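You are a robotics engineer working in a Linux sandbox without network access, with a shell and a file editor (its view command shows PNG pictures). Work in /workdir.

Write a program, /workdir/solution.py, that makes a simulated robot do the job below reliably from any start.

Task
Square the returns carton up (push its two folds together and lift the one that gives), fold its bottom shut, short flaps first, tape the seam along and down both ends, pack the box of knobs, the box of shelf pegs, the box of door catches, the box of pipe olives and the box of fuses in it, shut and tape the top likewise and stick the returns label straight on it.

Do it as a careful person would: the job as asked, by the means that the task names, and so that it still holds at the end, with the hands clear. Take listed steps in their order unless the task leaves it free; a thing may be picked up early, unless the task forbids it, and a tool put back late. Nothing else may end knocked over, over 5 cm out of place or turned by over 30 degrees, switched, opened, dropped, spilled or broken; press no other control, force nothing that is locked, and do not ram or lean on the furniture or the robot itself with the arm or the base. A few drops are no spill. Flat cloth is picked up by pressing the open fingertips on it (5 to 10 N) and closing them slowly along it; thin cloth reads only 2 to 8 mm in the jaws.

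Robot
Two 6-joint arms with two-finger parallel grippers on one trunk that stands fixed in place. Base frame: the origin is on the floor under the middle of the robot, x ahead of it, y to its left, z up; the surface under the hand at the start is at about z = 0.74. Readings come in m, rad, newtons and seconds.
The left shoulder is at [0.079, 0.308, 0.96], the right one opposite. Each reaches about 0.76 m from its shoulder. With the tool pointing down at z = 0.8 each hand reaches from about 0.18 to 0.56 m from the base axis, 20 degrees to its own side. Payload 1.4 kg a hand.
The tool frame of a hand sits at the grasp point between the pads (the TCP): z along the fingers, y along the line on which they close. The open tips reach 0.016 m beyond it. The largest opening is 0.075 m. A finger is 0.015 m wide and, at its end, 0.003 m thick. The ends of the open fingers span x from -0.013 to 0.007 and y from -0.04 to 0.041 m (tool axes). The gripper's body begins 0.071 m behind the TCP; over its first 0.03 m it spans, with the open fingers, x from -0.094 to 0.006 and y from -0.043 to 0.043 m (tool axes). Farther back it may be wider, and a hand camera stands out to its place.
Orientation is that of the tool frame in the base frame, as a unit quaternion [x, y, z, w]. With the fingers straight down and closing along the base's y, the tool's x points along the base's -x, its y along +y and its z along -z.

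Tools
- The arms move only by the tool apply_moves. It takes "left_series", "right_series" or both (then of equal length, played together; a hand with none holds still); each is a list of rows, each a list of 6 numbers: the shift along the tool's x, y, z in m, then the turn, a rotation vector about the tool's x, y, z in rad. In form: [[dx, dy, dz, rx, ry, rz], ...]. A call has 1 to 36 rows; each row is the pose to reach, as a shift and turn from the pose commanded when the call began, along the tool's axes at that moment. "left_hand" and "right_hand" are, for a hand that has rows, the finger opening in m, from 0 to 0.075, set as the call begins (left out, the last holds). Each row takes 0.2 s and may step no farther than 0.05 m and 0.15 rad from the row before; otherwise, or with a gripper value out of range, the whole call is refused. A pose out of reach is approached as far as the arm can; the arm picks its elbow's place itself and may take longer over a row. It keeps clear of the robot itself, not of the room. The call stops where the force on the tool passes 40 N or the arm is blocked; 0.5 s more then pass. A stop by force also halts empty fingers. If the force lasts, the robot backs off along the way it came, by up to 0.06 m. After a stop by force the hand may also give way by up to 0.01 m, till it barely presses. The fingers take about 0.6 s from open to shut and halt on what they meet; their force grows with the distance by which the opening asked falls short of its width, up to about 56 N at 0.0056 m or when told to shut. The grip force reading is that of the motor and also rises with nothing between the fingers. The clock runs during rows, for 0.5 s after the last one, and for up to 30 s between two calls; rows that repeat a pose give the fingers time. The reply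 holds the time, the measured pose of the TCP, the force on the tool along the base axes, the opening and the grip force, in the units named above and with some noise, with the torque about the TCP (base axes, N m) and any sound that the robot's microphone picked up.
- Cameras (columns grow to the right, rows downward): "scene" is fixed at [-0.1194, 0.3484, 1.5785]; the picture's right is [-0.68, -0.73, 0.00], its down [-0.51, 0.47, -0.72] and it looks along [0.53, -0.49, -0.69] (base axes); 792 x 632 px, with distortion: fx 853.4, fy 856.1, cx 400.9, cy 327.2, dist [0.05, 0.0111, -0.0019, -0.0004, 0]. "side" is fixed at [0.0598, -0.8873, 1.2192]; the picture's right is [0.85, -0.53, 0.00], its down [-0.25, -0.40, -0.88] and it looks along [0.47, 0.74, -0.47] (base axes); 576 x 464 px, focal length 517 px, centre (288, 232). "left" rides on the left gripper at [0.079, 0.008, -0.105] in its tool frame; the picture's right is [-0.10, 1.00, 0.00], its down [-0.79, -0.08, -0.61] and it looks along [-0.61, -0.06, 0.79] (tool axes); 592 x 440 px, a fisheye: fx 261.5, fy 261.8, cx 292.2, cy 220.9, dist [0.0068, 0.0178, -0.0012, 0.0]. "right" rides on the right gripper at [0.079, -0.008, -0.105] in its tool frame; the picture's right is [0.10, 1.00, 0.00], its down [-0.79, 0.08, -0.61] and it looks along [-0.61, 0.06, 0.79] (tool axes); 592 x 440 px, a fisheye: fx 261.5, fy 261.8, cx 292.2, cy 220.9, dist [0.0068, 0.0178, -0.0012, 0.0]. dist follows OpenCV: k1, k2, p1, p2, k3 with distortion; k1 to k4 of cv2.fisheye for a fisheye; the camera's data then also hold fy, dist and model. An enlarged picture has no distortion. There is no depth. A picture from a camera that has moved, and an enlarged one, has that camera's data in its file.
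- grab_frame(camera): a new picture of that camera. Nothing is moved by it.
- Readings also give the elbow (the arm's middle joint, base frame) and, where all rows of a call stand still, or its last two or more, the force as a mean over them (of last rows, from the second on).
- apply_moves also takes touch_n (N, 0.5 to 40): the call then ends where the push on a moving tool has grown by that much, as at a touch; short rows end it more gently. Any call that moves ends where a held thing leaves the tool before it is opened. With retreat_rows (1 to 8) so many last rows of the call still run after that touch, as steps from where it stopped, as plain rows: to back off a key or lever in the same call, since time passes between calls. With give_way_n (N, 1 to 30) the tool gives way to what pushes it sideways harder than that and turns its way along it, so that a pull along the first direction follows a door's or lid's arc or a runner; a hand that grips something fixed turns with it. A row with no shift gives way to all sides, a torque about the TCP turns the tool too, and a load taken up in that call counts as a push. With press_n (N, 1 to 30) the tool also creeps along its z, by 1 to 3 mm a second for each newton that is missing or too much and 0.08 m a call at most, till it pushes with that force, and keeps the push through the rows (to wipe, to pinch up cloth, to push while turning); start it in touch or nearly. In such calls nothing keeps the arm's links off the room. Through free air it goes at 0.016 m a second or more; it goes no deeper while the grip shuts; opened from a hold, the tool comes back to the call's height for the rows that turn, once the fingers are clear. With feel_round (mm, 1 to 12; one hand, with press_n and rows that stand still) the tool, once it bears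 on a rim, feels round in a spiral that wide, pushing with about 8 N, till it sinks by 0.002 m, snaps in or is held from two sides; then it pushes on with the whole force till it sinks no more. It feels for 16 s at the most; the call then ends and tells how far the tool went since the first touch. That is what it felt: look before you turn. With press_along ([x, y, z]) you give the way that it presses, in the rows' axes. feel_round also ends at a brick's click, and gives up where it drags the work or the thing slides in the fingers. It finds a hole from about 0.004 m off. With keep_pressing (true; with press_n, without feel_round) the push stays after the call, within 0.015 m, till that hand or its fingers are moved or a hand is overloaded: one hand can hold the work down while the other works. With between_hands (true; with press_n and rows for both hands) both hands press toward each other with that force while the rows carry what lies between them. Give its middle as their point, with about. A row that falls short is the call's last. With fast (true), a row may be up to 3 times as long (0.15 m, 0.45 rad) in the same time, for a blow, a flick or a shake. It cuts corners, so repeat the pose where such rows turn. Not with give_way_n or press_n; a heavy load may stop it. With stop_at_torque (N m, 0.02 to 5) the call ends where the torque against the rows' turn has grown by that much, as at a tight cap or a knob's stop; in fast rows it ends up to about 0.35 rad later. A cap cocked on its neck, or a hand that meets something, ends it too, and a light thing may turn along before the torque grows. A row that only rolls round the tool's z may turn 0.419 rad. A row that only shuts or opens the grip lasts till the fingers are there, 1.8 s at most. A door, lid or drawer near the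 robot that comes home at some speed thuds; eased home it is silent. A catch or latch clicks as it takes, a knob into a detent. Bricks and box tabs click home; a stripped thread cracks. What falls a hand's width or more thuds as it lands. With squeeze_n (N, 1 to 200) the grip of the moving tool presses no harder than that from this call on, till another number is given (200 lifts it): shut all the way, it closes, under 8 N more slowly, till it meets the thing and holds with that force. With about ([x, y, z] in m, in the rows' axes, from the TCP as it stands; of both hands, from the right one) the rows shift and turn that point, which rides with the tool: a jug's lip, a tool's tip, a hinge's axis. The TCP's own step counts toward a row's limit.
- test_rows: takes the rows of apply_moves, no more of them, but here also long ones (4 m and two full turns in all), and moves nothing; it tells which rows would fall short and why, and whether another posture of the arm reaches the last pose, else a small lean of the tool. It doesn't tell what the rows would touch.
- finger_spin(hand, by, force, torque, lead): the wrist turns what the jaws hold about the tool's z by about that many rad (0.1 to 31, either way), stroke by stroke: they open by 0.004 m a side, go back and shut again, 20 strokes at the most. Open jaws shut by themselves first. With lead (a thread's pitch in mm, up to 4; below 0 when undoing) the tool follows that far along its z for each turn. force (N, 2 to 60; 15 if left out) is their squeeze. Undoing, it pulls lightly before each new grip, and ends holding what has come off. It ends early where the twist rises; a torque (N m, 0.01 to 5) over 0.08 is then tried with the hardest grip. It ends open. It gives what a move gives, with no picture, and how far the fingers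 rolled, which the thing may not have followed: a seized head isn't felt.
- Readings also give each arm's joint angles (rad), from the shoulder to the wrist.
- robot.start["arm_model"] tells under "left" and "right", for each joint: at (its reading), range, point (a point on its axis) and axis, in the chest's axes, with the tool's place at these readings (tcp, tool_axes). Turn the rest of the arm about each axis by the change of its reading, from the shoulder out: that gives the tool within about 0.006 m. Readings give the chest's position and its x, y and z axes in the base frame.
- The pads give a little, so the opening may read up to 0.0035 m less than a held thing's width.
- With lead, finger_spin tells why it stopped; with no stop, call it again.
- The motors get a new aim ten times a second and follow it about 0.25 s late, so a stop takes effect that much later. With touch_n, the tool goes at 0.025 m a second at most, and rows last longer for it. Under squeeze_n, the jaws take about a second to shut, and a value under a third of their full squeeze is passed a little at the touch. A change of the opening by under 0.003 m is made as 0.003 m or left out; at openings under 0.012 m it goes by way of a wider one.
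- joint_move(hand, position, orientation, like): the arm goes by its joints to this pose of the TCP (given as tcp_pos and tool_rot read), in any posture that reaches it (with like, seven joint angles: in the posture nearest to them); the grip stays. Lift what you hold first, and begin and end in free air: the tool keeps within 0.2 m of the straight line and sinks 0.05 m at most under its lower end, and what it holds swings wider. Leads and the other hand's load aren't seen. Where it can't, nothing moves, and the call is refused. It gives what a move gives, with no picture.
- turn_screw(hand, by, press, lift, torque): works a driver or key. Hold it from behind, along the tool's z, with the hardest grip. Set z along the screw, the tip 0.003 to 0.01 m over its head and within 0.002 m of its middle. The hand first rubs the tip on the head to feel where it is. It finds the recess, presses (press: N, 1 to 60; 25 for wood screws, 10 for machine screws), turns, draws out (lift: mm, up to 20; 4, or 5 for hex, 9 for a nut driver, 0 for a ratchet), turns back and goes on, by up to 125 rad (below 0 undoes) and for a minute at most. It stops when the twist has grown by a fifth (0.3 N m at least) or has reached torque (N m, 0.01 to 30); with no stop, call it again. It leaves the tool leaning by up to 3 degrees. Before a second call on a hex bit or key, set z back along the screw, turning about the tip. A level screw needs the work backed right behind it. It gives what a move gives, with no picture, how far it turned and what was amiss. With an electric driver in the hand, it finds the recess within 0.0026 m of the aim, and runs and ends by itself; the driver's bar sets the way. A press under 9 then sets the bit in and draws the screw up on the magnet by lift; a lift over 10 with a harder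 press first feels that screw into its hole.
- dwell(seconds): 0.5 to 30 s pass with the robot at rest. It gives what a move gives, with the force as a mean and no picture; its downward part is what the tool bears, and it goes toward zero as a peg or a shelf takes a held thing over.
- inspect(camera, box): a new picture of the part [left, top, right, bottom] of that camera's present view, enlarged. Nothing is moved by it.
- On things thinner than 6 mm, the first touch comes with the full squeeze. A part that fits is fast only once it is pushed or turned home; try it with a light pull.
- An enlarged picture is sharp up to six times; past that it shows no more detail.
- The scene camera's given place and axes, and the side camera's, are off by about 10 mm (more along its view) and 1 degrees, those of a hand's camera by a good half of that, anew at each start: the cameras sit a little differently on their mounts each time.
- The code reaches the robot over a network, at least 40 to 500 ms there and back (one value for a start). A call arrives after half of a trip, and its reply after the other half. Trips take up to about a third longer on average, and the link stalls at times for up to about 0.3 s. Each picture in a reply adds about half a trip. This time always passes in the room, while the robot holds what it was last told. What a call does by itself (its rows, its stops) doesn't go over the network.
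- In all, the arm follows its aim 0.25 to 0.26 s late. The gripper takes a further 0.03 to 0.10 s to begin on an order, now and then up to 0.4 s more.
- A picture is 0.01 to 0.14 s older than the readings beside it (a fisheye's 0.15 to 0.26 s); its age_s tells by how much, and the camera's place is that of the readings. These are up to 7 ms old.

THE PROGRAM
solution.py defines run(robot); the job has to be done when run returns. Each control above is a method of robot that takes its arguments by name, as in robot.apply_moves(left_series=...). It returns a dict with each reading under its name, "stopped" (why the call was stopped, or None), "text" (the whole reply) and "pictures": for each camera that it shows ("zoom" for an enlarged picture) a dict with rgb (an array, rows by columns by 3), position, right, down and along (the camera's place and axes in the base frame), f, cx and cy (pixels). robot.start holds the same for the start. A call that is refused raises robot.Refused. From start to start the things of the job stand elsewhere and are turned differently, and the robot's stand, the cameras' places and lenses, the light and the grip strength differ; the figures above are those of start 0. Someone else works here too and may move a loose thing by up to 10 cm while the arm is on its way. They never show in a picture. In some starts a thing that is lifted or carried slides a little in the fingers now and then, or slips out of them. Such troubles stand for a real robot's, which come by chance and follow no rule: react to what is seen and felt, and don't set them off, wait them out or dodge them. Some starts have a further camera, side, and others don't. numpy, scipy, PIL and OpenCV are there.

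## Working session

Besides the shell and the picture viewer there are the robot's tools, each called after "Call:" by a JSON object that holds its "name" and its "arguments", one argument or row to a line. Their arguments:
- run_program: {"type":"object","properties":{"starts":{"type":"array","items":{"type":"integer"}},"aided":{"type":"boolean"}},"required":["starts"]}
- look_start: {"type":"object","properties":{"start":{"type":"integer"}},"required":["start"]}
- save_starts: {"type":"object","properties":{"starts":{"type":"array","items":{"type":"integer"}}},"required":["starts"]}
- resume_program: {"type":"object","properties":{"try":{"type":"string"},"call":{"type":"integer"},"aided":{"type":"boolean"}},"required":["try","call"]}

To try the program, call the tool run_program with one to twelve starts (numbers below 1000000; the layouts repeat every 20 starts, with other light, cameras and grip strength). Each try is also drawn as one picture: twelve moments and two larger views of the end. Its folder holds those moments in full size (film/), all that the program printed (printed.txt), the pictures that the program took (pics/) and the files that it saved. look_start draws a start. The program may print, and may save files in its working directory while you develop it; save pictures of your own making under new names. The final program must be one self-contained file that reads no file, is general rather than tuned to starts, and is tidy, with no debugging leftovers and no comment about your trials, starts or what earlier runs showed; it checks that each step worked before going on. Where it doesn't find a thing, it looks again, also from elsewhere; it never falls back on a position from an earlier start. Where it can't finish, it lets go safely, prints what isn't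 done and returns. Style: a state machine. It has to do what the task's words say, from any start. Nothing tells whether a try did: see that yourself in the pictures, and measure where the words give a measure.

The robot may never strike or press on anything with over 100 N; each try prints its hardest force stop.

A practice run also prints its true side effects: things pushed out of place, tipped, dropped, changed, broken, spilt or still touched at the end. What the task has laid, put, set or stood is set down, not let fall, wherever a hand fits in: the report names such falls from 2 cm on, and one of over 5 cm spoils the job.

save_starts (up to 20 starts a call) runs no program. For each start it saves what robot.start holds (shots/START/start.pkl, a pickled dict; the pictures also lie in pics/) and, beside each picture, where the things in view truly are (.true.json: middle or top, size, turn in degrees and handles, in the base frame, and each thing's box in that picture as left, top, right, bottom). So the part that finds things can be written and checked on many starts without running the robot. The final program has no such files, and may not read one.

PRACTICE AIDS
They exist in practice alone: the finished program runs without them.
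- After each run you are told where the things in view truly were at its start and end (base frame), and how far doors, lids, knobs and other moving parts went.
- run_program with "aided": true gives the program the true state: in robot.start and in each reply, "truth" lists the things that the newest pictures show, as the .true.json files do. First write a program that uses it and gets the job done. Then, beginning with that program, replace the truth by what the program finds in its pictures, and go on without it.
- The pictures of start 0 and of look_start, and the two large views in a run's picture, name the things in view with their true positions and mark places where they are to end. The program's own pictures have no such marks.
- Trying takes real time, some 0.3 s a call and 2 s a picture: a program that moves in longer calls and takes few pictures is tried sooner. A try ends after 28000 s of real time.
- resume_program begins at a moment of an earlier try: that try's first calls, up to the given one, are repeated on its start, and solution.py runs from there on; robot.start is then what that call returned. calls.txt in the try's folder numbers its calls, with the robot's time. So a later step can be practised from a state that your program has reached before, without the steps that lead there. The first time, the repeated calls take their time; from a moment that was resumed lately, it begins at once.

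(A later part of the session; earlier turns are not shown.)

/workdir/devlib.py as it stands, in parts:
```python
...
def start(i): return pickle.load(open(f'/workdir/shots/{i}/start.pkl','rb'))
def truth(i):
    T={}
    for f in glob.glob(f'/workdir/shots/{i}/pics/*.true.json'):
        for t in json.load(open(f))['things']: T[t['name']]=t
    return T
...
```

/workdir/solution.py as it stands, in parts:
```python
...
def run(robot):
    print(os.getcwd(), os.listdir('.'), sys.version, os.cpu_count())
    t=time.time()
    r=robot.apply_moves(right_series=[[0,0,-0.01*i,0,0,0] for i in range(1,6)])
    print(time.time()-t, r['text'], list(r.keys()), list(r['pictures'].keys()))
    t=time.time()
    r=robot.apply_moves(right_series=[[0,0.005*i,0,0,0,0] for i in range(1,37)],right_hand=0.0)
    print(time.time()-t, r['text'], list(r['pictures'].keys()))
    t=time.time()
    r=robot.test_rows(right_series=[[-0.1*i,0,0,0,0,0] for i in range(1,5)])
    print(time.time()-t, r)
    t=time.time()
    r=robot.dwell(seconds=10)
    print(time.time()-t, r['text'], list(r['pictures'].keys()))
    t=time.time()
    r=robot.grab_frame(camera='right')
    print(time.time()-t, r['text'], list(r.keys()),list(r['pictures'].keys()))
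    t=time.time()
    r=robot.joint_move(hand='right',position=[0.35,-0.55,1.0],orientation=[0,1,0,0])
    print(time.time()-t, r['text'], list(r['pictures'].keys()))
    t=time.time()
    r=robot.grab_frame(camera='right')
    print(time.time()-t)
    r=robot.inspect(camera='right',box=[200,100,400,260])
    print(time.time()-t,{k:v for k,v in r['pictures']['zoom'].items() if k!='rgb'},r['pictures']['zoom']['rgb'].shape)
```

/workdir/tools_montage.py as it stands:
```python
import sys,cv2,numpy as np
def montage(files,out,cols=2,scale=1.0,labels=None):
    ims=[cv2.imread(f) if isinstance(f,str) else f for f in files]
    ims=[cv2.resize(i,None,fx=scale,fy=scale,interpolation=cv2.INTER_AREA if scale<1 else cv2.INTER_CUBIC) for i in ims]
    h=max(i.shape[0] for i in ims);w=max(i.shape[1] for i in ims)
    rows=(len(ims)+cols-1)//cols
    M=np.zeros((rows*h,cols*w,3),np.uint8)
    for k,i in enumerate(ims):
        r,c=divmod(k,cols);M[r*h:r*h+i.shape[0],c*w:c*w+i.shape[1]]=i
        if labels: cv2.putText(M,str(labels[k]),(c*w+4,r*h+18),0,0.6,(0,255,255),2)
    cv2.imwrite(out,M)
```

View /workdir/tmp/a.png

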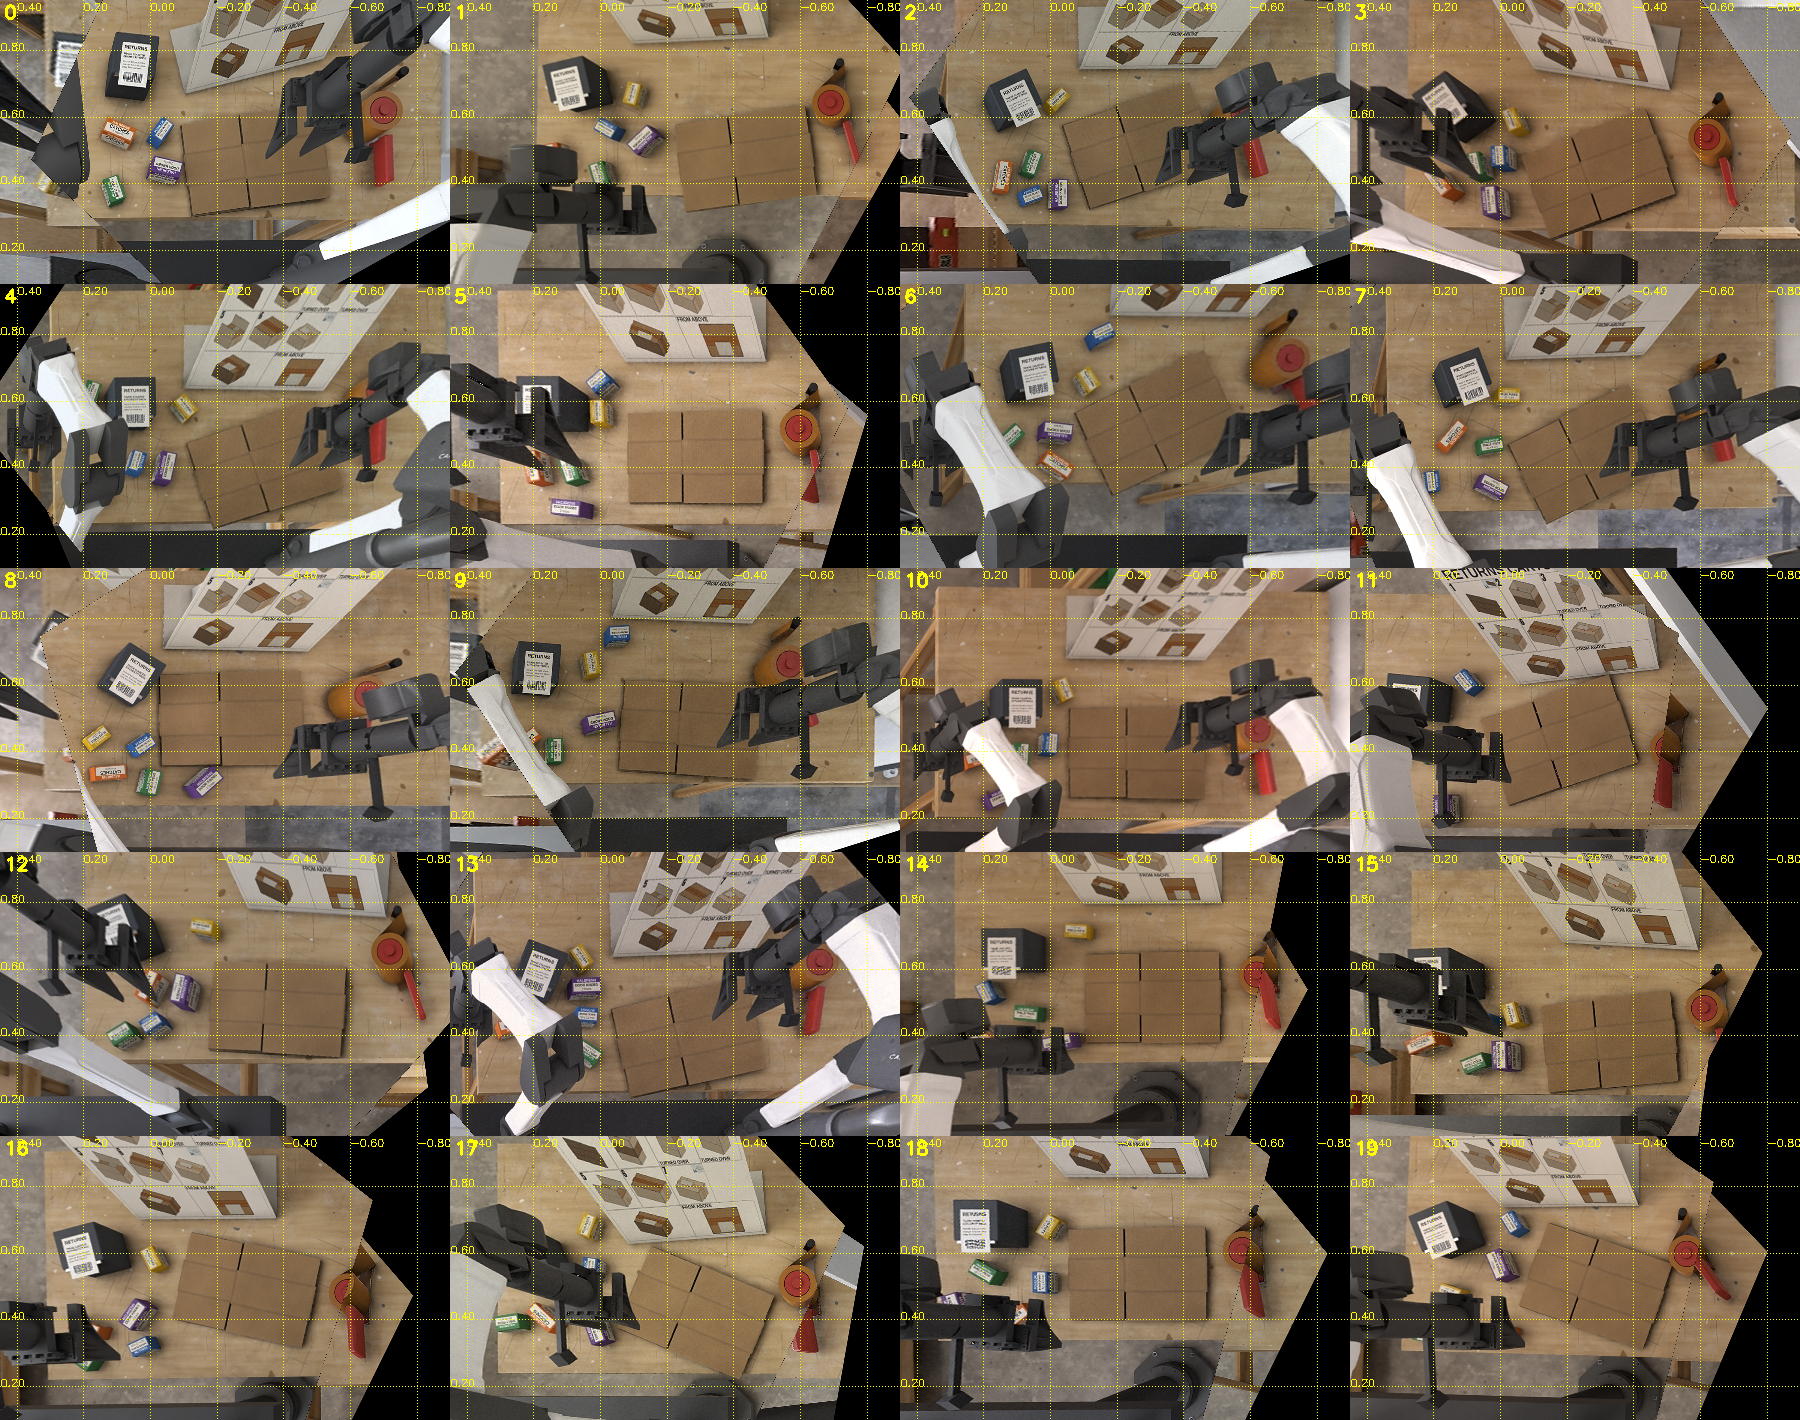

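```bash
cd /workdir; python3 - <<'E'
from devlib import *
np.set_printoptions(precision=4,suppress=True)
for i in [0,5,11]:
  for h in ['left','right']:
    m=start(i)['arm_model'][h]
    P=np.array(m['point']);A=np.array(m['axis']);q=np.array(m['at']);R=np.array(m['tool_axes']);t=np.array(m['tcp'])
    # wrist point
    a,b=A[5],A[6];s=np.linalg.lstsq(np.stack([a,-b],1),P[6]-P[5],rcond=None)[0];W=P[5]+a*s[0]
    rad=np.array([A[1][1],-A[1][0],0])
    u=P[3]-P[1];f=P[4]-P[3];w=W-P[4]
    print(i,h,'base',P[0],'r2',(P[1]-P[0])@rad,'L1',np.linalg.norm(u).round(4),(np.arctan2(u@rad,u[2])-q[1]).round(4),'L2',np.linalg.norm(f).round(4),(np.arctan2(f@rad,f[2])-q[1]-q[3]).round(4),'L3',np.linalg.norm(w).round(4),((np.arctan2(w@rad,w[2])-q[1]-q[3]-q[4]+np.pi)%(2*np.pi)-np.pi).round(4),'lat',(w@A[1]).round(4),'tcp',R@(t-W), A[0],A[5]@rad,A[6]@R[2],q[[0,5,6]],start(i)['chest position'])
E
```

```text
0 left base [ 0.06    0.3    -0.0409] r2 0.019961550000000005 L1 0.264 0.0003 L2 0.2522 -0.2401 L3 0.074 -0.0011 lat 0.0 tcp [0.044  0.     0.1663] [ 0.  0. -1.] 0.9999140499999999 -0.99996361 [-0.3876  1.5835 -0.3852] [-0.0001, -0.0001, 0.9598]
0 right base [ 0.06   -0.3    -0.0409] r2 0.019990750000000005 L1 0.264 0.0002 L2 0.2522 -0.2398 L3 0.0739 -0.0001 lat -0.0 tcp [ 0.044  -0.      0.1664] [0. 0. 1.] -1.00005109 1.0000314 [0.2229 1.5654 0.2238] [-0.0001, -0.0001, 0.9598]
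5 left base [ 0.06    0.3    -0.0409] r2 0.020002570000000018 L1 0.264 -0.0001 L2 0.2522 -0.2403 L3 0.074 0.0002 lat -0.0 tcp [ 0.0439 -0.      0.1663] [ 0.  0. -1.] 0.99993506 -0.99996242 [-0.4295  1.58   -0.4248] [0.0, 0.0001, 0.96]
5 right base [ 0.06   -0.3    -0.0409] r2 0.01996194 L1 0.264 0.0003 L2 0.2522 -0.2403 L3 0.074 0.0004 lat -0.0001 tcp [ 0.044  -0.      0.1663] [0. 0. 1.] -1.00000025 0.99992565 [0.4217 1.5622 0.4219] [0.0, 0.0001, 0.96]
11 left base [ 0.06    0.3    -0.0409] r2 0.01998288 L1 0.264 0.0001 L2 0.2523 -0.24 L3 0.074 -0.0002 lat -0.0 tcp [0.044  0.     0.1663] [ 0.  0. -1.] 1.000064 -0.99992851 [0.5245 1.5605 0.5201] [0.0, 0.0001, 0.96]
11 right base [ 0.06   -0.3    -0.0409] r2 0.020033159999999998 L1 0.264 -0.0001 L2 0.2522 -0.2402 L3 0.074 -0.0001 lat -0.0 tcp [0.044  0.     0.1663] [0. 0. 1.] -0.9999193999999999 1.00007517 [0.5582 1.564  0.5538] [0.0, 0.0001, 0.96]
```

```bash
cd /workdir; mkdir -p src; cat > src/a_geom.py <<'E'
import math

import cv2
import numpy as np
from scipy import ndimage, optimize
from scipy.spatial.transform import Rotation

# ----------------------------------------------------------------------------
# Geometry. A pose is a 4x4 matrix in the base frame.
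# ----------------------------------------------------------------------------
X, Y, Z = np.eye(3)
rad = math.radians
deg = math.degrees


def vec(*a):
    return np.array(a, float)


def unit(v):
    v = np.asarray(v, float)
    return v / (np.linalg.norm(v, axis=-1, keepdims=True) + 1e-12)


def norm(v):
    return float(np.linalg.norm(v))


def wrap(a):
    return (a + math.pi) % (2 * math.pi) - math.pi


def rot(axis, angle=1.0):
    """Rotation matrix of the rotation vector axis * angle."""
    return cv2.Rodrigues(np.asarray(axis, float) * angle)[0]


def rotvec(R):
    return Rotation.from_matrix(R).as_rotvec()


def pose(p=(0, 0, 0), R=None):
    T = np.eye(4)
    T[:3, 3] = p
    if R is not None:
        T[:3, :3] = R
    return T


def inv(T):
    return pose(-T[:3, :3].T @ T[:3, 3], T[:3, :3].T)


def at(T, p):
    """Points given in the frame T, in T's parent frame."""
    return np.asarray(p, float) @ T[:3, :3].T + T[:3, 3]


def shifted(T, d):
    return pose(T[:3, 3] + d, T[:3, :3])


def turned(T, point, axis, angle):
    R = rot(axis, angle)
    return pose(point + R @ (T[:3, 3] - point), R @ T[:3, :3])


def between(A, B, s):
    turn = rotvec(A[:3, :3].T @ B[:3, :3])
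    return pose(A[:3, 3] + s * (B[:3, 3] - A[:3, 3]), A[:3, :3] @ rot(turn, s))


def gap(A, B):
    """Distance and angle between two poses."""
    c = (np.sum(A[:3, :3] * B[:3, :3]) - 1) / 2
    return norm(A[:3, 3] - B[:3, 3]), math.acos(min(1.0, max(-1.0, c)))


def axes(z, x=None, y=None):
    """Tool axes with the fingers along z and x (or y) as near as can be to the one given."""
    z = unit(z)
    if x is None:
        x = np.cross(y, z)
    y = unit(np.cross(z, x))
    return np.column_stack([np.cross(y, z), y, z])


def heading(yaw):
    return vec(math.cos(yaw), math.sin(yaw), 0)


def aimed(yaw, lean, roll=0.0):
    """Tool axes that point down, lean out toward yaw and are rolled about the fingers."""
    return rot(Z, yaw) @ rot(Y, math.pi - lean) @ rot(Z, roll)


def yaw_of(v):
    return math.atan2(v[1], v[0])


# ----------------------------------------------------------------------------
# The arms' kinematics. Joints: yaw, shoulder, elbow, wrist pitch, wrist yaw, roll,
# counted alike for both arms.
# ----------------------------------------------------------------------------
HANDS = ("left", "right")
SIDE = {"left": -1.0, "right": 1.0}
OTHER = {"left": "right", "right": "left"}
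SHOULDER = {"left": vec(0.06, 0.3, 0.96), "right": vec(0.06, -0.3, 0.96)}
SHOULDER_OUT, UPPER_ARM, FOREARM, FOREARM_BEND, WRIST_LINK = 0.02, 0.264, 0.2522, 0.2401, 0.074
WRIST_TO_TCP = vec(0.044, 0, 0.1663)
JOINT_LOW = vec(-2.58, -1.535, 0.30, -1.535, -1.535, -2.059)
JOINT_HIGH = vec(2.58, 2.059, 3.054, 1.535, 1.535, 2.059)


def joints_of(hand, angles):
    s = SIDE[hand]
    return vec(s * angles[0], angles[1], angles[3], angles[4], s * (angles[5] - math.pi / 2), s * angles[6])


def skeleton(hand, q):
    """Shoulder, elbow, wrist pitch joint and wrist centre, and the tool's pose."""
    out = heading(q[0])

    def link(a):
        return out * math.sin(a) + Z * math.cos(a)

    shoulder = SHOULDER[hand] + SHOULDER_OUT * out
    elbow = shoulder + UPPER_ARM * link(q[1])
    wrist = elbow + FOREARM * link(q[1] + q[2] - FOREARM_BEND)
    pitch = q[1] + q[2] + q[3]
    centre = wrist + WRIST_LINK * link(pitch)
    R = rot(Z, q[0]) @ rot(Y, pitch) @ rot(X, q[4]) @ rot(Z, q[5])
    return np.array([shoulder, elbow, wrist, centre]), pose(centre + R @ WRIST_TO_TCP, R)


def forward(hand, q):
    return skeleton(hand, q)[1]


def inverse(hand, T):
    """Elbow-up joint angles for a tool pose, and how far (rad) they stay from their limits."""
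    R = T[:3, :3]
    c = T[:3, 3] - R @ WRIST_TO_TCP - SHOULDER[hand]
    yaw = math.atan2(c[1], c[0])
    cy, sy = math.cos(yaw), math.sin(yaw)
    out, across = cy * R[0] + sy * R[1], cy * R[1] - sy * R[0]
    pitch = math.atan2(out[2], R[2, 2])
    if pitch < -0.5:
        pitch += 2 * math.pi
    side = math.asin(min(1.0, max(-1.0, -across[2])))
    roll = math.atan2(across[0], across[1])
    r = math.hypot(c[0], c[1]) - SHOULDER_OUT - WRIST_LINK * math.sin(pitch)
    h = c[2] - WRIST_LINK * math.cos(pitch)
    cos_bend = (r * r + h * h - UPPER_ARM ** 2 - FOREARM ** 2) / (2 * UPPER_ARM * FOREARM)
    bend = math.acos(min(1.0, max(-1.0, cos_bend)))
    upper = math.atan2(r, h) - math.atan2(FOREARM * math.sin(bend), UPPER_ARM + FOREARM * math.cos(bend))
    q = vec(yaw, upper, bend + FOREARM_BEND, pitch - upper - bend - FOREARM_BEND, side, roll)
    margin = min((q - JOINT_LOW).min(), (JOINT_HIGH - q).min())
    return q, float(margin - 2 * max(0.0, cos_bend - 1))


def reach(hand, poses):
    """The least joint margin over some poses; below zero one of them is out of reach."""
    return min(inverse(hand, T)[1] for T in poses)
E
cat > src/b_motion.py <<'E'


# ----------------------------------------------------------------------------
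# Moving the arms.
# ----------------------------------------------------------------------------
OPEN = 0.075
ROW_TIME = 0.2


class Trouble(Exception):
    """A step did not work."""


class Arms:
    """Turns poses in the base frame into rows, and keeps the newest readings."""

    def __init__(self, robot):
        self.robot = robot
        self.now, self.joints, self.force, self.width = {}, {}, {}, {}
        self.read(robot.start)
        self.aim = dict(self.now)
        self.stopped = None

    def read(self, reply):
        self.reply = reply
        self.time = reply["time_s"]
        for hand in HANDS:
            R = Rotation.from_quat(reply[hand + "_tool_rot"]).as_matrix()
            self.now[hand] = pose(reply[hand + "_tcp_pos"], R)
            self.joints[hand] = joints_of(hand, reply[hand + "_joint angles"])
            self.force[hand] = np.array(reply.get(hand + "_mean force", reply[hand + "_force"]))
            self.width[hand] = reply[hand + "_gripper_width"]

    def move(self, paths, speed=0.2, turn=0.7, grip=None, hold=0, **options):
        """Takes each hand of paths through its poses, all in step. False if the move was stopped."""
        paths = {h: [p] if isinstance(p, np.ndarray) else list(p) for h, p in paths.items()}
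        grip = dict(grip or {})
        for hand in grip:
            paths.setdefault(hand, [self.aim[hand]])
        count = max(len(p) for p in paths.values())
        paths = {h: [self.aim[h]] + p + p[-1:] * (count - len(p)) for h, p in paths.items()}
        step, swing = min(speed * ROW_TIME, 0.048), min(turn * ROW_TIME, 0.145)
        lengths = [max(max(d / step, a / swing) for d, a in (gap(p[i], p[i + 1]) for p in paths.values()))
                   for i in range(count)]
        marks = np.concatenate([[0], np.cumsum(lengths)])
        corners = [i + 1 for i in range(count) if lengths[i] > 1 or i == count - 1 or lengths[i + 1] > 1]
        rows, begin = [], 0.0
        for end in marks[corners]:
            n = math.ceil(end - begin - 1e-6)
            for mark in np.linspace(begin, end, n + 1)[1:]:
                i = min(count - 1, max(0, int(np.searchsorted(marks, mark)) - 1))
                s = (mark - marks[i]) / max(lengths[i], 1e-9)
                rows.append({h: between(p[i], p[i + 1], min(s, 1.0)) for h, p in paths.items()})
            begin = end
        last = {h: p[-1] for h, p in paths.items()}
        rows += [last] * max(hold, 0 if rows else 1)
        while rows:
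            n = 1
            while n < min(36, len(rows)) and all(gap(self.aim[h], T)[1] < 2.6 for h, T in rows[n].items()):
                n += 1
            if not self.play(rows[:n], grip, options):
                return False
            rows, grip = rows[n:], {}
        return True

    def play(self, rows, grip, options):
        call = dict(options)
        for hand in rows[0]:
            steps = [inv(self.aim[hand]) @ row[hand] for row in rows]
            call[hand + "_series"] = [[round(float(v), 6) for v in (*S[:3, 3], *rotvec(S[:3, :3]))] for S in steps]
        for hand, width in grip.items():
            call[hand + "_hand"] = float(width)
        reply = self.robot.apply_moves(**call)
        self.read(reply)
        self.stopped = reply["stopped"]
        for hand, T in rows[-1].items():
            short = any(key.startswith(hand + " hand") for key in reply)
            self.aim[hand] = self.now[hand] if self.stopped or short or "press_n" in options else T
        self.trace(rows, reply)  # DEV
        return not self.stopped

    def trace(self, rows, reply):  # DEV
        s = f"[{self.calls()}] t={self.time:.1f}"  # DEV
        for h, T in rows[-1].items():  # DEV
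            e = (self.now[h][:3, 3] - T[:3, 3]) * 1000  # DEV
            a = np.degrees(rotvec(self.now[h][:3, :3] @ T[:3, :3].T))  # DEV
            s += f" {h[0]} p={self.now[h][:3, 3].round(3)} e={e.round(0)} a={a.round(1)} F={self.force[h].round(0)} w={self.width[h] * 1000:.1f}"  # DEV
        s += "".join(f" | {k}: {v}" for k, v in reply.items() if v and not k.startswith(("left_", "right_", "chest", "text", "time_s", "pictures", "truth")) and "joints allow" not in k)  # DEV
        print("   ", s)  # DEV

    def calls(self):  # DEV
        return getattr(self.robot, "_n", 0)  # DEV

    def swing(self, targets, **options):
        """Goes to poses by way of the joints' straight line, which keeps within their limits."""
        paths = {}
        for hand, T in targets.items():
            q0, q1 = inverse(hand, self.aim[hand])[0], inverse(hand, T)[0]
            paths[hand] = [forward(hand, q0 + (q1 - q0) * s) for s in np.linspace(0, 1, 41)[1:-1]] + [T]
        return self.move(paths, **options)

    def grip(self, hand, width, rows=1, **options):
        return self.move({hand: self.aim[hand]}, grip={hand: width}, hold=rows, **options)

    def picture(self, camera, box=None):
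        if box is None:
            reply = self.robot.grab_frame(camera=camera)
        else:
            reply = self.robot.inspect(camera=camera, box=[int(round(v)) for v in box])
        self.truth = {t["name"]: t for t in reply.get("truth", [])}  # DEV
        return next(iter(reply["pictures"].values()))
E
cat > src/dev.py <<'E'


np.set_printoptions(suppress=True, linewidth=200)
def tell(A, label=''):
    T=A.truth; c=T.get('returns carton',{})
    s=f"== {label} [{A.calls()}] carton {c.get('centre')} yaw {c.get('yaw')} tilt {c.get('tilt')} inside {T.get('returns carton inside',{}).get('top')} |"
    for n,t in T.items():
        if 'now' in t: s+=' '+''.join(w[0] for w in n.split()[2:]).replace('f','f')+f"={t['now']:.0f}"
    print(s)
def snap(A,label='',cam='scene'):
    p=A.picture(cam); tell(A,label); return p
def zoom_at(A,cam,P,size,label=''):
    c=A.robot.start['pictures'].get(cam) or A.picture(cam)
    d=np.asarray(P)-c['position'];z=d@c['along'];u=c['cx']+c['f']*(d@c['right'])/z;v=c['cy']+c['f']*(d@c['down'])/z;r=c['f']*size/z/2
    h,w=c['rgb'].shape[:2]
    p=A.picture(cam,[max(0,u-r*w/h),max(0,v-r),min(w,u+r*w/h),min(h,v+r)]); tell(A,label); return p
E
cat > mk.sh <<'E'
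#!/bin/bash
# usage: mk.sh exp.py   -> solution.py = library + dev helpers + experiment
cd /workdir; cat src/[a-y]_*.py src/dev.py "$@" > solution.py && python3 -m py_compile solution.py
E
chmod +x mk.sh; mkdir -p exp
cat > exp/e1.py <<'E'
def run(robot):
    A=Arms(robot)
    T={t['name']:t for t in robot.start['truth']}
    c=T['returns carton']; u=heading(rad(c['yaw'])); v=np.cross(Z,u); o=vec(*c['centre'][:2],0.74)
    def tip(p,R): return pose(p-R@vec(0,0,0.016),R)
    # right: leaning toward the left, camera toward the robot
    Rr=axes(-u*math.sin(rad(40))-Z*math.cos(rad(40)),x=-v)
    zl=unit(u*math.sin(rad(45))+v*0.25-Z*math.cos(rad(45)))
    Rl=axes(zl,x=-v)
    pl=o-0.135*u; pr=o+0.305*u
    print(inverse('left',tip(pl,Rl)),inverse('right',tip(pr,Rr)))
    A.swing({'left':tip(pl+0.12*Z,Rl),'right':tip(pr+0.12*Z,Rr)},grip={'left':0,'right':0})
    A.move({'left':tip(pl+0.02*Z,Rl),'right':tip(pr+0.02*Z,Rr)})
    zoom_at(A,'scene',pr+0.08*Z,0.35);zoom_at(A,'side',pr+0.08*Z,0.35)
    A.move({'left':tip(pl-0.02*Z,Rl)},touch_n=4)
    A.move({'right':tip(pr-0.02*Z,Rr)},touch_n=4)
    zl=at(A.now['left'],[0,0,0.016])[2]-0.74; zr=at(A.now['right'],[0,0,0.016])[2]-0.74
    print('table at',zl,zr)
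    zoom_at(A,'scene',pr,0.15)
    A.move({'left':tip(o-0.122*u+Z*(zl-0.001),Rl),'right':tip(o+0.280*u+Z*(zr+0.001),Rr)},speed=0.03)
    zoom_at(A,'scene',pr,0.15,'pushed')
    D=o+0.12*u+Z*(zr+0.002)
    def arc(a,r=0.160): return tip(D+r*(u*math.cos(rad(a))+Z*math.sin(rad(a))),Rr)
    last=0
    for a in [10,30,60,90,110]:
        A.move({'right':[arc(b) for b in range(last+2,a+1,2)]},speed=0.05);last=a
        snap(A,f'arc {a}')
    A.move({'right':[arc(b) for b in range(last-2,60,-2)]},speed=0.05)
    snap(A,'released')
    A.robot.dwell(seconds=3)
    snap(A,'later')
E
./mk.sh exp/e1.py; python3 - <<'E'
import sys;sys.path.insert(0,'/workdir')
from solution import *
from devlib import start
for i in range(3):
  s=start(i)
  for h in HANDS:
    q=joints_of(h,s[h+'_joint angles']);T=forward(h,q)
    print(T[:3,3]-s[h+'_tcp_pos'],gap(T,pose(s[h+'_tcp_pos'],Rotation.from_quat(s[h+'_tool_rot']).as_matrix())),(inverse(h,T)[0]-q).round(4))
for k in range(5):
    q=JOINT_LOW*.5+np.random.rand(6)*(JOINT_HIGH-JOINT_LOW)*.5;q[1]=abs(q[1]);print((inverse('left',forward('left',q))[0]-q).round(4))
E
```

```text
[ 0.00025535 -0.00006156  0.00008029] (0.00027466644770697253, 0.002239135486176145) [-0. -0.  0.  0. -0. -0.]
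[-0.00028674 -0.00006745 -0.00022885] (0.000373022242043557, 0.0028490312684366025) [ 0. -0.  0. -0.  0.  0.]
[-0.00040428 -0.00039407 -0.00037405] (0.0006772321053832415, 0.0022573244011781447) [-0.  0.  0. -0.  0. -0.]
[ 0.0001711   0.00001524 -0.00007551] (0.000187642163469306, 0.0013031816612910701) [ 0.  0. -0.  0.  0.  0.]
[-0.00049026  0.00003261  0.00011256] (0.0005040680471979167, 0.0014018794087200714) [ 0. -0.  0. -0.  0.  0.]
[-0.00009255 -0.00018241 -0.00031916] (0.00037907655787750304, 0.0020639637427483965) [-0.  0.  0. -0.  0. -0.]
[ 0. -0.  0. -0. -0.  0.]
[-0.  0. -0.  0.  0. -0.]
[ 0.  0. -0.  0. -0.  0.]
[ 0. -0.  0. -0.  0. -0.]
[-0. -0.  0. -0. -0.  0.]
```

Call:
{"name": "run_program", "arguments": {
  "starts": [5],
  "aided": true
}}

```text
start 5: the program ran to its end; ended at 30 s after 23 calls; force stops 0; side effects: none; picture: runs/004_start5/film.png
truly, at the start (base frame, m): returns carton middle [0.425, -0.195, 0.742], turned -90.0 degrees; box of knobs middle [0.269, 0.078, 0.758], turned -95.0 degrees; returns carton inside top [0.38, -0.195, 0.828], turned -90.0 degrees; box of shelf pegs middle [0.381, 0.075, 0.755], turned -163.0 degrees; box of door catches middle [0.388, 0.18, 0.757], turned 10.0 degrees; box of pipe olives middle [0.635, -0.014, 0.756], turned 130.0 degrees; box of fuses middle [0.55, -0.007, 0.754], turned 2.0 degrees; returns label middle [0.53, 0.105, 0.815], turned -90.0 degrees; returns carton left bottom flap middle [0.335, -0.16, 0.749], turned to 0.0 degrees (shut 90.0, open 0.0); returns carton front bottom flap middle [0.331, -0.195, 0.742], turned to 0.0 degrees (shut 90.0, open 0.0); returns carton left wall middle [0.425, -0.16, 0.749], turned to 2.0 degrees (shut 90.0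, open 0.0); returns carton back bottom flap middle [0.331, -0.365, 0.752], turned to 0.0 degrees (shut 90.0, open 0.0); returns carton right bottom flap middle [0.335, -0.4, 0.745], turned to -0.0 degrees (shut 90.0, open 0.0); returns carton back wall middle [0.425, -0.365, 0.752], turned to 178.0 degrees (shut 90.0, open 0.0); returns carton left top flap middle [0.515, -0.16, 0.749], turned to 0.0 degrees (shut 90.0, open 0.0); returns carton front top flap middle [0.519, -0.195, 0.742], turned to 0.0 degrees (shut 90.0, open 0.0)
truly, at the end (base frame, m): returns carton middle [0.425, -0.195, 0.742], turned -90.0 degrees; box of knobs middle [0.269, 0.078, 0.758], turned -95.0 degrees; returns carton inside top [0.38, -0.195, 0.828], turned -90.0 degrees; box of shelf pegs middle [0.381, 0.075, 0.755], turned -163.0 degrees; box of door catches middle [0.388, 0.18, 0.757], turned 10.0 degrees; box of pipe olives middle [0.635, -0.014, 0.756], turned 130.0 degrees; box of fuses middle [0.55, -0.007, 0.754], turned 2.0 degrees; returns label middle [0.53, 0.105, 0.815], turned -90.0 degrees; returns carton back wall middle [0.425, -0.365, 0.752], turned to 178.0 degrees (shut 90.0, open 0.0); returns carton right wall middle [0.425, -0.4, 0.745], turned to 2.0 degrees (shut 90.0, open 0.0); returns carton back top flap middle [0.519, -0.365, 0.752], turned to 0.0 degrees (shut 90.0, open 0.0); returns carton back bottom flap middle [0.331, -0.365, 0.752], turned to 0.0 degrees (shut 90.0, open 0.0); returns carton right top flap middle [0.515, -0.4, 0.745], turned to -0.0 degrees (shut 90.0, open 0.0); returns carton right bottom flap middle [0.335, -0.4, 0.745], turned to -0.0 degrees (shut 90.0, open 0.0); returns carton left wall middle [0.425, -0.16, 0.749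], turned to 2.0 degrees (shut 90.0, open 0.0); returns carton front top flap middle [0.519, -0.195, 0.742], turned to 0.0 degrees (shut 90.0, open 0.0)
truly, parts that move: returns carton left bottom flap turns from 90 (shut) to 0 (open) degrees: 0 at the start, 0 to 0 on the way, 0 at the end; returns carton front bottom flap turns from 90 (shut) to 0 (open) degrees: 0 at the start, 0 to 0 on the way, 0 at the end; returns carton left wall turns from 90 (shut) to 0 (open) degrees: 2 at the start, 2 to 2 on the way, 2 at the end; returns carton back bottom flap turns from 90 (shut) to 0 (open) degrees: 0 at the start, 0 to 0 on the way, 0 at the end; returns carton right bottom flap turns from 90 (shut) to 0 (open) degrees: -0 at the start, -0 to -0 on the way, -0 at the end; returns carton back wall turns from 90 (shut) to 0 (open) degrees: 178 at the start, 178 to 178 on the way, 178 at the end; returns carton left top flap turns from 90 (shut) to 0 (open) degrees: 0 at the start, 0 to 0 on the way, 0 at the end; returns carton front top flap turns from 90 (shut) to 0 (open) degrees: 0 at the start, 0 to 0 on the way, 0 at the end
 fbf=0
    [11] t=12.2 r p=[ 0.416 -0.488  0.771] e=[ -9.  -5. -33.] a=[-4.1 -1.6 -0.3] F=[ 1. -1. -1.] w=0.0 | right hand out of reach, approached as far as the arm can: row 1 (row 1: joint 4 at its end (1 is at the shoulder); short by 0.007 m and 0.035 rad)
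== arc 10 [12] carton [0.425, -0.195, 0.742] yaw -90.0 tilt 0 inside [0.38, -0.195, 0.828] | rw=2 bw=178 rbf=-0 bbf=0 btf=0 fbf=0 ftf=0
    [13] t=13.5 r p=[ 0.415 -0.486  0.77 ] e=[-10. -22. -86.] a=[-3.7 -1.3 -0.4] F=[ 2. -1. -1.] w=0.0 | right hand out of reach, approached as far as the arm can: row 1 (row 1: joint 4 at its end (1 is at the shoulder); short by 0.008 m and 0.017 rad)
== arc 30 [14] carton [0.425, -0.195, 0.742] yaw -90.0 tilt 0 inside [0.38, -0.195, 0.828] | rw=2 bw=178 rbf=-0 bbf=0 btf=0 fbf=0 ftf=0
    [15] t=14.9 r p=[ 0.414 -0.484  0.774] e=[ -11.  -78. -140.] a=[-3.  -1.3 -0.6] F=[-1.  0. -0.] w=0.0 | right hand out of reach, approached as far as the arm can: row 2 (row 2: joint 4 at its end (1 is at the shoulder); short by 0.01 m and 0.017 rad)
== arc 60 [16] carton [0.425, -0.195, 0.742] yaw -90.0 tilt 0 inside [0.38, -0.195, 0.828] | rw=2 bw=178 rbf=-0 bbf=0 btf=0 fbf=0 ftf=0
    [17] t=16.8 r p=[ 0.414 -0.468  0.802] e=[ -11. -143. -135.] a=[-2.7 -1.  -0.6] F=[ 2. -2. -1.] w=0.0 | right hand out of reach, approached as far as the arm can: row 4 (row 4: joint 4 at its end (1 is at the shoulder); short by 0.01 m and 0.017 rad)
== arc 90 [18] carton [0.425, -0.195, 0.742] yaw -90.0 tilt 0 inside [0.38, -0.195, 0.828] | rw=2 bw=178 rbf=-0 bbf=0 btf=0 fbf=0 ftf=0
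    [19] t=21.3 r p=[ 0.427 -0.364  0.902] e=[  2. -93. -25.] a=[-0.3 -0.5 -0.4] F=[ 2. -1.  0.] w=0.0 | right hand out of reach, approached as far as the arm can: row 16 (row 16: joint 4 at its end (1 is at the shoulder); short by 0.01 m and 0.017 rad)
== arc 110 [20] carton [0.425, -0.195, 0.742] yaw -90.0 tilt 0 inside [0.38, -0.195, 0.828] | bw=178 rw=2 btf=0 bbf=0 rtf=-0 rbf=-0 ftf=0 fbf=0
    [21] t=25.6 r p=[ 0.424 -0.316  0.945] e=[-1. 84. 27.] a=[ 0.7 -0.8 -0.3] F=[-3.  2. -0.] w=0.0 | right hand out of reach, approached as far as the arm can: row 16 (row 16: joint 4 at its end (1 is at the shoulder); short by 0.012 m and 0.0 rad)
== released [22] carton [0.425, -0.195, 0.742] yaw -90.0 tilt 0 inside [0.38, -0.195, 0.828] | bw=178 rw=2 btf=0 bbf=0 rtf=-0 rbf=-0 lw=2 ftf=0
== later [24] carton [0.425, -0.195, 0.742] yaw -90.0 tilt 0 inside [0.38, -0.195, 0.828] | bw=178 rw=2 btf=0 bbf=0 rtf=-0 rbf=-0 lw=2 ftf=0
```

```bash
cd /workdir; cat $(ls -d runs/* | tail -1)/printed.txt | head -0; ls $(ls -d runs/* | tail -1)/pics | grep png | tr '\n' ' '
```

```text
000_left.png 000_right.png 000_scene.png 000_side.png 003_zoom.png 004_zoom.png 008_zoom.png 010_zoom.png 012_scene.png 014_scene.png 016_scene.png 018_scene.png 020_scene.png 022_scene.png 024_scene.png 
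```

```bash
cd /workdir; cat > last.sh <<'E'
#!/bin/bash
ls -d /workdir/runs/* | tail -${1:-1} | head -1
E
chmod +x last.sh; head -14 $(./last.sh)/printed.txt | cut -c1-260
cat > m.py <<'E'
#!/usr/bin/env python3
# m.py [-r run] [-s scale] [-c cols] picnumbers... -> tmp/a.png
import sys,glob,argparse
sys.path.insert(0,'/workdir')
from tools_montage import *
ap=argparse.ArgumentParser();ap.add_argument('-r',default=None);ap.add_argument('-s',type=float,default=0.6);ap.add_argument('-c',type=int,default=3);ap.add_argument('-o',default='a');ap.add_argument('-k',default='');ap.add_argument('-l',type=int,default=0);ap.add_argument('n',nargs='*')
a=ap.parse_args()
run=sorted(glob.glob(f'/workdir/runs/{a.r or ""}*'))[-1]
fs=sorted(glob.glob(run+'/pics/*.png'),key=lambda f:int(f.split('/')[-1].split('_')[0]))
if a.n: fs=[f for n in a.n for f in fs if int(f.split('/')[-1].split('_')[0])==int(n)]
else: fs=[f for f in fs if not f.split('/')[-1].startswith('000')]
fs=[f for f in fs if a.k in f.split('/')[-1]]
if a.l: fs=fs[-a.l:]
montage(fs,f'/workdir/tmp/{a.o}.png',a.c,a.s,[f.split('/')[-1][:-4] for f in fs]);print(run,len(fs))
E
chmod +x m.py; ./m.py -s 0.8 -c 2 3 4 8 12
```

```text
(array([-0.55904884,  0.8862045 ,  1.82370937, -0.26115329,  0.47004059, -0.8333822 ]), 1.0649594065986876) (array([-0.65962341,  1.59815217,  0.2401    ,  1.77829646, -0.53279812, -0.79153298]), -0.48588075425103594)
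    [2] t=1.3 l p=[0.374 0.366 0.979] e=[-47. 415. 108.] a=[41.7  4.8  0.8] F=[-1. -0. -0.] w=0.0 r p=[ 0.326 -0.201  1.015] e=[-99. 310. 143.] a=[-36.5   2.6   2.1] F=[-2.  0. -1.] w=0.0 | right hand out of reach, approached as far as the arm can: row 3 (row 
    [3] t=4.2 l p=[0.368 0.427 0.903] e=[-53. 476. 132.] a=[41.5  5.1  1. ] F=[-2. -1.  1.] w=0.0 r p=[ 0.418 -0.49   0.783] e=[-7. 21. 10.] a=[-5.9 -1.9  0.1] F=[-4.  3.  0.] w=0.0 | right hand out of reach, approached as far as the arm can: row 11 (row 11: j
==  [4] carton [0.425, -0.195, 0.742] yaw -90.0 tilt 0 inside [0.38, -0.195, 0.828] | rw=2 bw=178 rbf=-0 rtf=-0 bbf=0 btf=0 fbf=0
==  [5] carton [0.425, -0.195, 0.742] yaw -90.0 tilt 0 inside [0.38, -0.195, 0.828] | rw=2 bw=178 rbf=-0 rtf=-0 bbf=0 btf=0 fbf=0
    [6] t=7.3 l p=[0.364 0.454 0.874] e=[-57. 503. 143.] a=[41.6  5.1  1. ] F=[0. 0. 1.] w=0.0
    [7] t=8.4 r p=[ 0.418 -0.491  0.775] e=[-7. 19. 43.] a=[-5.4 -1.7 -0.1] F=[-3.  3.  0.] w=0.0 | right hand out of reach, approached as far as the arm can: row 1 (row 1: joint 4 at its end (1 is at the shoulder); short by 0.019 m and 0.035 rad)
table at 0.1181526548889229 0.021827698846314636
==  [8] carton [0.425, -0.195, 0.742] yaw -90.0 tilt 0 inside [0.38, -0.195, 0.828] | rw=2 bw=178 rbf=-0 rtf=-0 bbf=0 btf=0 fbf=0
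    [9] t=10.9 l p=[0.364 0.424 0.89 ] e=[-57. 486.  22.] a=[40.6  6.1  0.2] F=[ 1.  0. -0.] w=0.0 r p=[ 0.416 -0.488  0.771] e=[-9. -3. -4.] a=[-4.1 -1.6 -0.3] F=[ 1.  0. -0.] w=0.0 | right hand out of reach, approached as far as the arm can: row 7 (row 7: jo
== pushed [10] carton [0.425, -0.195, 0.742] yaw -90.0 tilt 0 inside [0.38, -0.195, 0.828] | rw=2 bw=178 rbf=-0 rtf=-0 bbf=0 btf=0 fbf=0
    [11] t=12.2 r p=[ 0.416 -0.488  0.771] e=[ -9.  -5. -33.] a=[-4.1 -1.6 -0.3] F=[ 1. -1. -1.] w=0.0 | right hand out of reach, approached as far as the arm can: row 1 (row 1: joint 4 at its end (1 is at the shoulder); short by 0.007 m and 0.035 rad)
== arc 10 [12] carton [0.425, -0.195, 0.742] yaw -90.0 tilt 0 inside [0.38, -0.195, 0.828] | rw=2 bw=178 rbf=-0 bbf=0 btf=0 fbf=0 ftf=0
    [13] t=13.5 r p=[ 0.415 -0.486  0.77 ] e=[-10. -22. -86.] a=[-3.7 -1.3 -0.4] F=[ 2. -1. -1.] w=0.0 | right hand out of reach, approached as far as the arm can: row 1 (row 1: joint 4 at its end (1 is at the shoulder); short by 0.008 m and 0.017 rad)
/workdir/runs/004_start5 4
```

View /workdir/tmp/a.png

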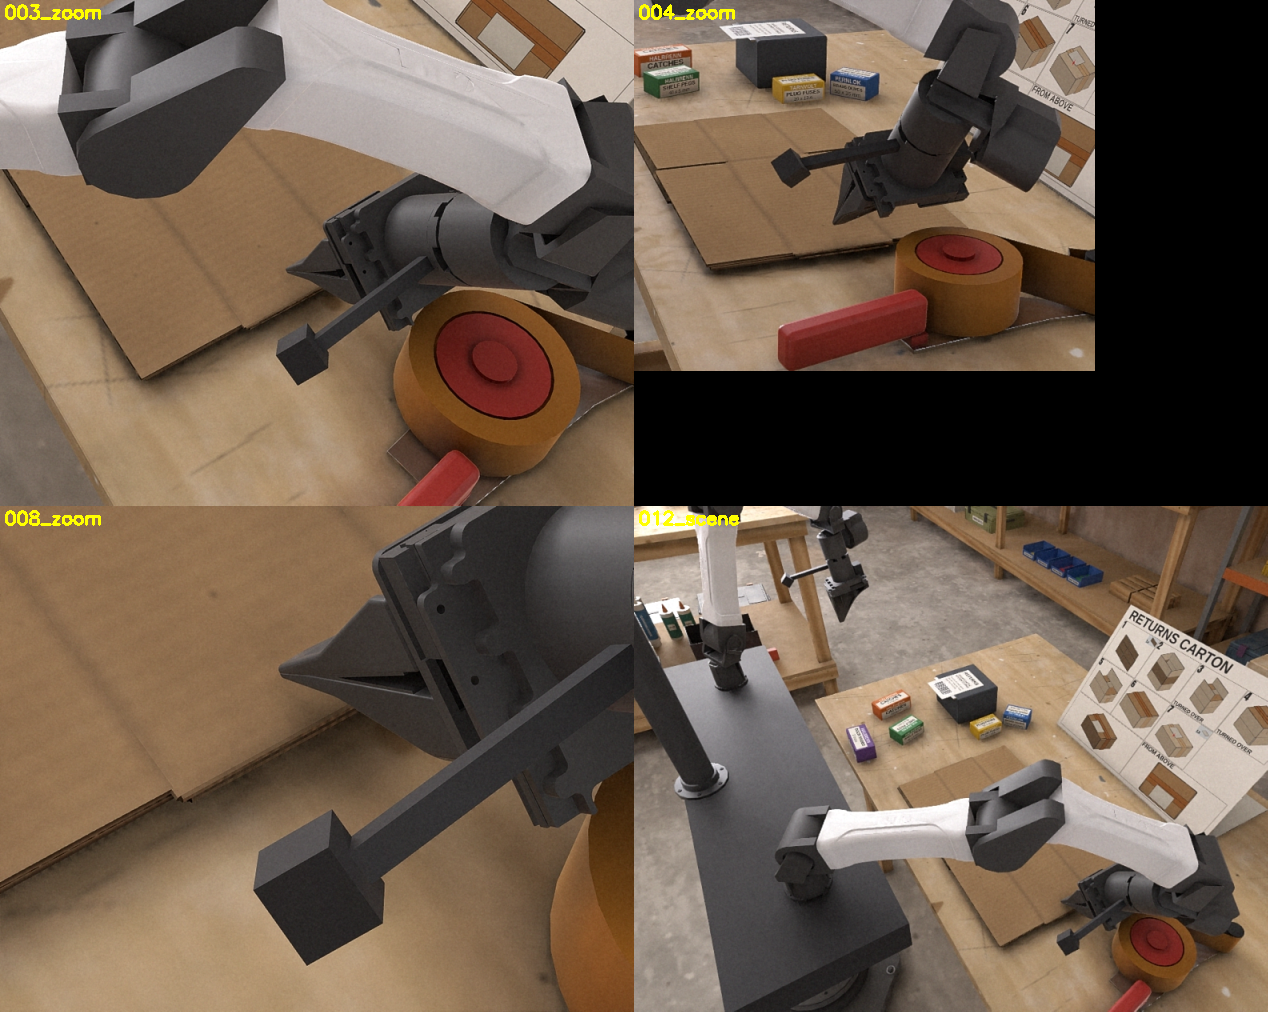

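```bash
cd /workdir; cat > mock.py <<'E'
"""Kinematic stand-in for dry runs: python3 mock.py START [run call]"""
import sys,copy,importlib.util,numpy as np
from devlib import *
spec=importlib.util.spec_from_file_location('sol','/workdir/solution.py');S=importlib.util.module_from_spec(spec);spec.loader.exec_module(S)
class Refused(Exception): pass
class Mock:
    Refused=Refused
    def __init__(s,i):
        s.start=start(i);s.start['truth']=list(truth(i).values());s._n=0;s.t=0
        s.T={h:S.pose(s.start[h+'_tcp_pos'],S.Rotation.from_quat(s.start[h+'_tool_rot']).as_matrix()) for h in S.HANDS}
        s.w={h:0.075 for h in S.HANDS};s.log=[];s.worst=9
    def reply(s,**k):
        r={'stopped':None,'text':'','time_s':s.t,'pictures':{},'truth':s.start['truth']}
        for h in S.HANDS:
            q=S.inverse(h,s.T[h])[0];g=S.SIDE[h]
            r.update({h+'_tcp_pos':s.T[h][:3,3].tolist(),h+'_tool_rot':S.Rotation.from_matrix(s.T[h][:3,:3]).as_quat().tolist(),h+'_force':[0,0,0],h+'_ft_torque':[0,0,0],h+'_gripper_width':s.w[h],h+'_gripper_force':0,h+'_joint angles':[g*q[0],q[1],0,q[2],q[3],g*q[4]+np.pi/2,g*q[5]]})
        r.update(k);return r
    def apply_moves(s,**k):
        s._n+=1;T0=dict(s.T);n=max(len(k.get(h+'_series',[])) for h in S.HANDS);assert 0<n<=36
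        for h in S.HANDS:
            if h+'_hand' in k: s.w[h]=k[h+'_hand'];assert 0<=s.w[h]<=0.075
        bad={}
        for i in range(n):
            for h in S.HANDS:
                if h+'_series' not in k: continue
                r=k[h+'_series'][i];T=T0[h]@S.pose(r[:3],S.rot(np.array(r[3:])))
                d,a=S.gap(T,s.T[h]);f=3 if k.get('fast') else 1;assert d<=0.05*f and a<=0.15*f,(d,a)
                q,m=S.inverse(h,T)
                if m<0.03 and (h not in bad or m<bad[h][0]): bad[h]=(round(m,2),i,q.round(2))
                s.T[h]=T
            s.log.append((s._n,dict(s.T),dict(s.w)))
        if bad: print('!!!!!! REACH call',s._n,bad)
        s.t+=0.2*n+0.7
        return s.reply()
    def dwell(s,seconds): s._n+=1;s.t+=seconds;return s.reply()
    def grab_frame(s,camera): s._n+=1;return s.reply(pictures={camera:s.start['pictures'][camera]})
    def inspect(s,camera,box): s._n+=1;return s.reply(pictures={'zoom':s.start['pictures'][camera]})
if __name__=='__main__':
    m=Mock(int(sys.argv[1]));S.run(m);print('sim time',m.t,'calls',m._n)
E
cat > exp/e1.py <<'E'
def run(robot):
    A=Arms(robot)
    T={t['name']:t for t in robot.start['truth']}
    c=T['returns carton']; u=heading(rad(c['yaw'])); v=np.cross(Z,u); o=vec(*c['centre'][:2],0.74)
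    def tip(p,R): return pose(p-R@vec(0,0,0.016),R)
    # pictures of the hand
    s=robot.start['pictures']['side']; look=unit(s['along']*vec(1,1,0))
    P=vec(0.36,-0.40,0.88)
    A.swing({'right':pose(P,axes(-Z,y=look))}); zoom_at(A,'side',P+0.1*Z,0.36); print(A.now['right'].round(4).tolist())
    A.swing({'right':pose(P,axes(-Z,x=-look))}); zoom_at(A,'side',P+0.1*Z,0.36); print(A.now['right'].round(4).tolist())
    A.grip('right',0,3); zoom_at(A,'side',P+0.05*Z,0.2); print(A.now['right'].round(4).tolist())
    Rr=axes(-u*0.55+v*0.35-Z*0.8,x=-v)
    zl=unit(u*math.sin(rad(45))+v*0.25-Z*math.cos(rad(45)))
    Rl=axes(zl,x=-v)
    pl=o-0.135*u; pr=o+0.305*u
    A.swing({'left':tip(pl+0.12*Z,Rl),'right':tip(pr+0.12*Z,Rr)},grip={'left':0,'right':0})
    A.move({'left':tip(pl+0.02*Z,Rl),'right':tip(pr+0.02*Z,Rr)})
    A.move({'left':tip(pl-0.02*Z,Rl)},touch_n=4)
    A.move({'right':tip(pr-0.02*Z,Rr)},touch_n=4)
    zl=at(A.now['left'],[0,0,0.016])[2]-0.74; zr=at(A.now['right'],[0,0,0.016])[2]-0.74
    if robot.__class__.__name__=='Mock': zl=zr=0
    print('table at',zl,zr)
    zoom_at(A,'side',pr,0.15)
    A.move({'left':tip(o-0.122*u+Z*(zl-0.001),Rl),'right':tip(o+0.280*u+Z*(zr+0.001),Rr)},speed=0.03)
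    zoom_at(A,'side',pr,0.15,'pushed')
    D=o+0.12*u+Z*(zr+0.002)
    def arc(a,r=0.160): return tip(D+r*(u*math.cos(rad(a))+Z*math.sin(rad(a))),Rr)
    last=0
    for a in [10,30,60,90,110]:
        A.move({'right':[arc(b) for b in range(last+2,a+1,2)]},speed=0.05);last=a
        snap(A,f'arc {a}','side')
    A.move({'right':[arc(b) for b in range(last-2,60,-2)]},speed=0.05)
    snap(A,'released','side')
    A.robot.dwell(seconds=3)
    snap(A,'later')
E
./mk.sh exp/e1.py; python3 mock.py 5 | grep -v '^==' | cut -c1-150 | grep -e '!!' -e sim
```

```text
sim time 32.0 calls 27
```

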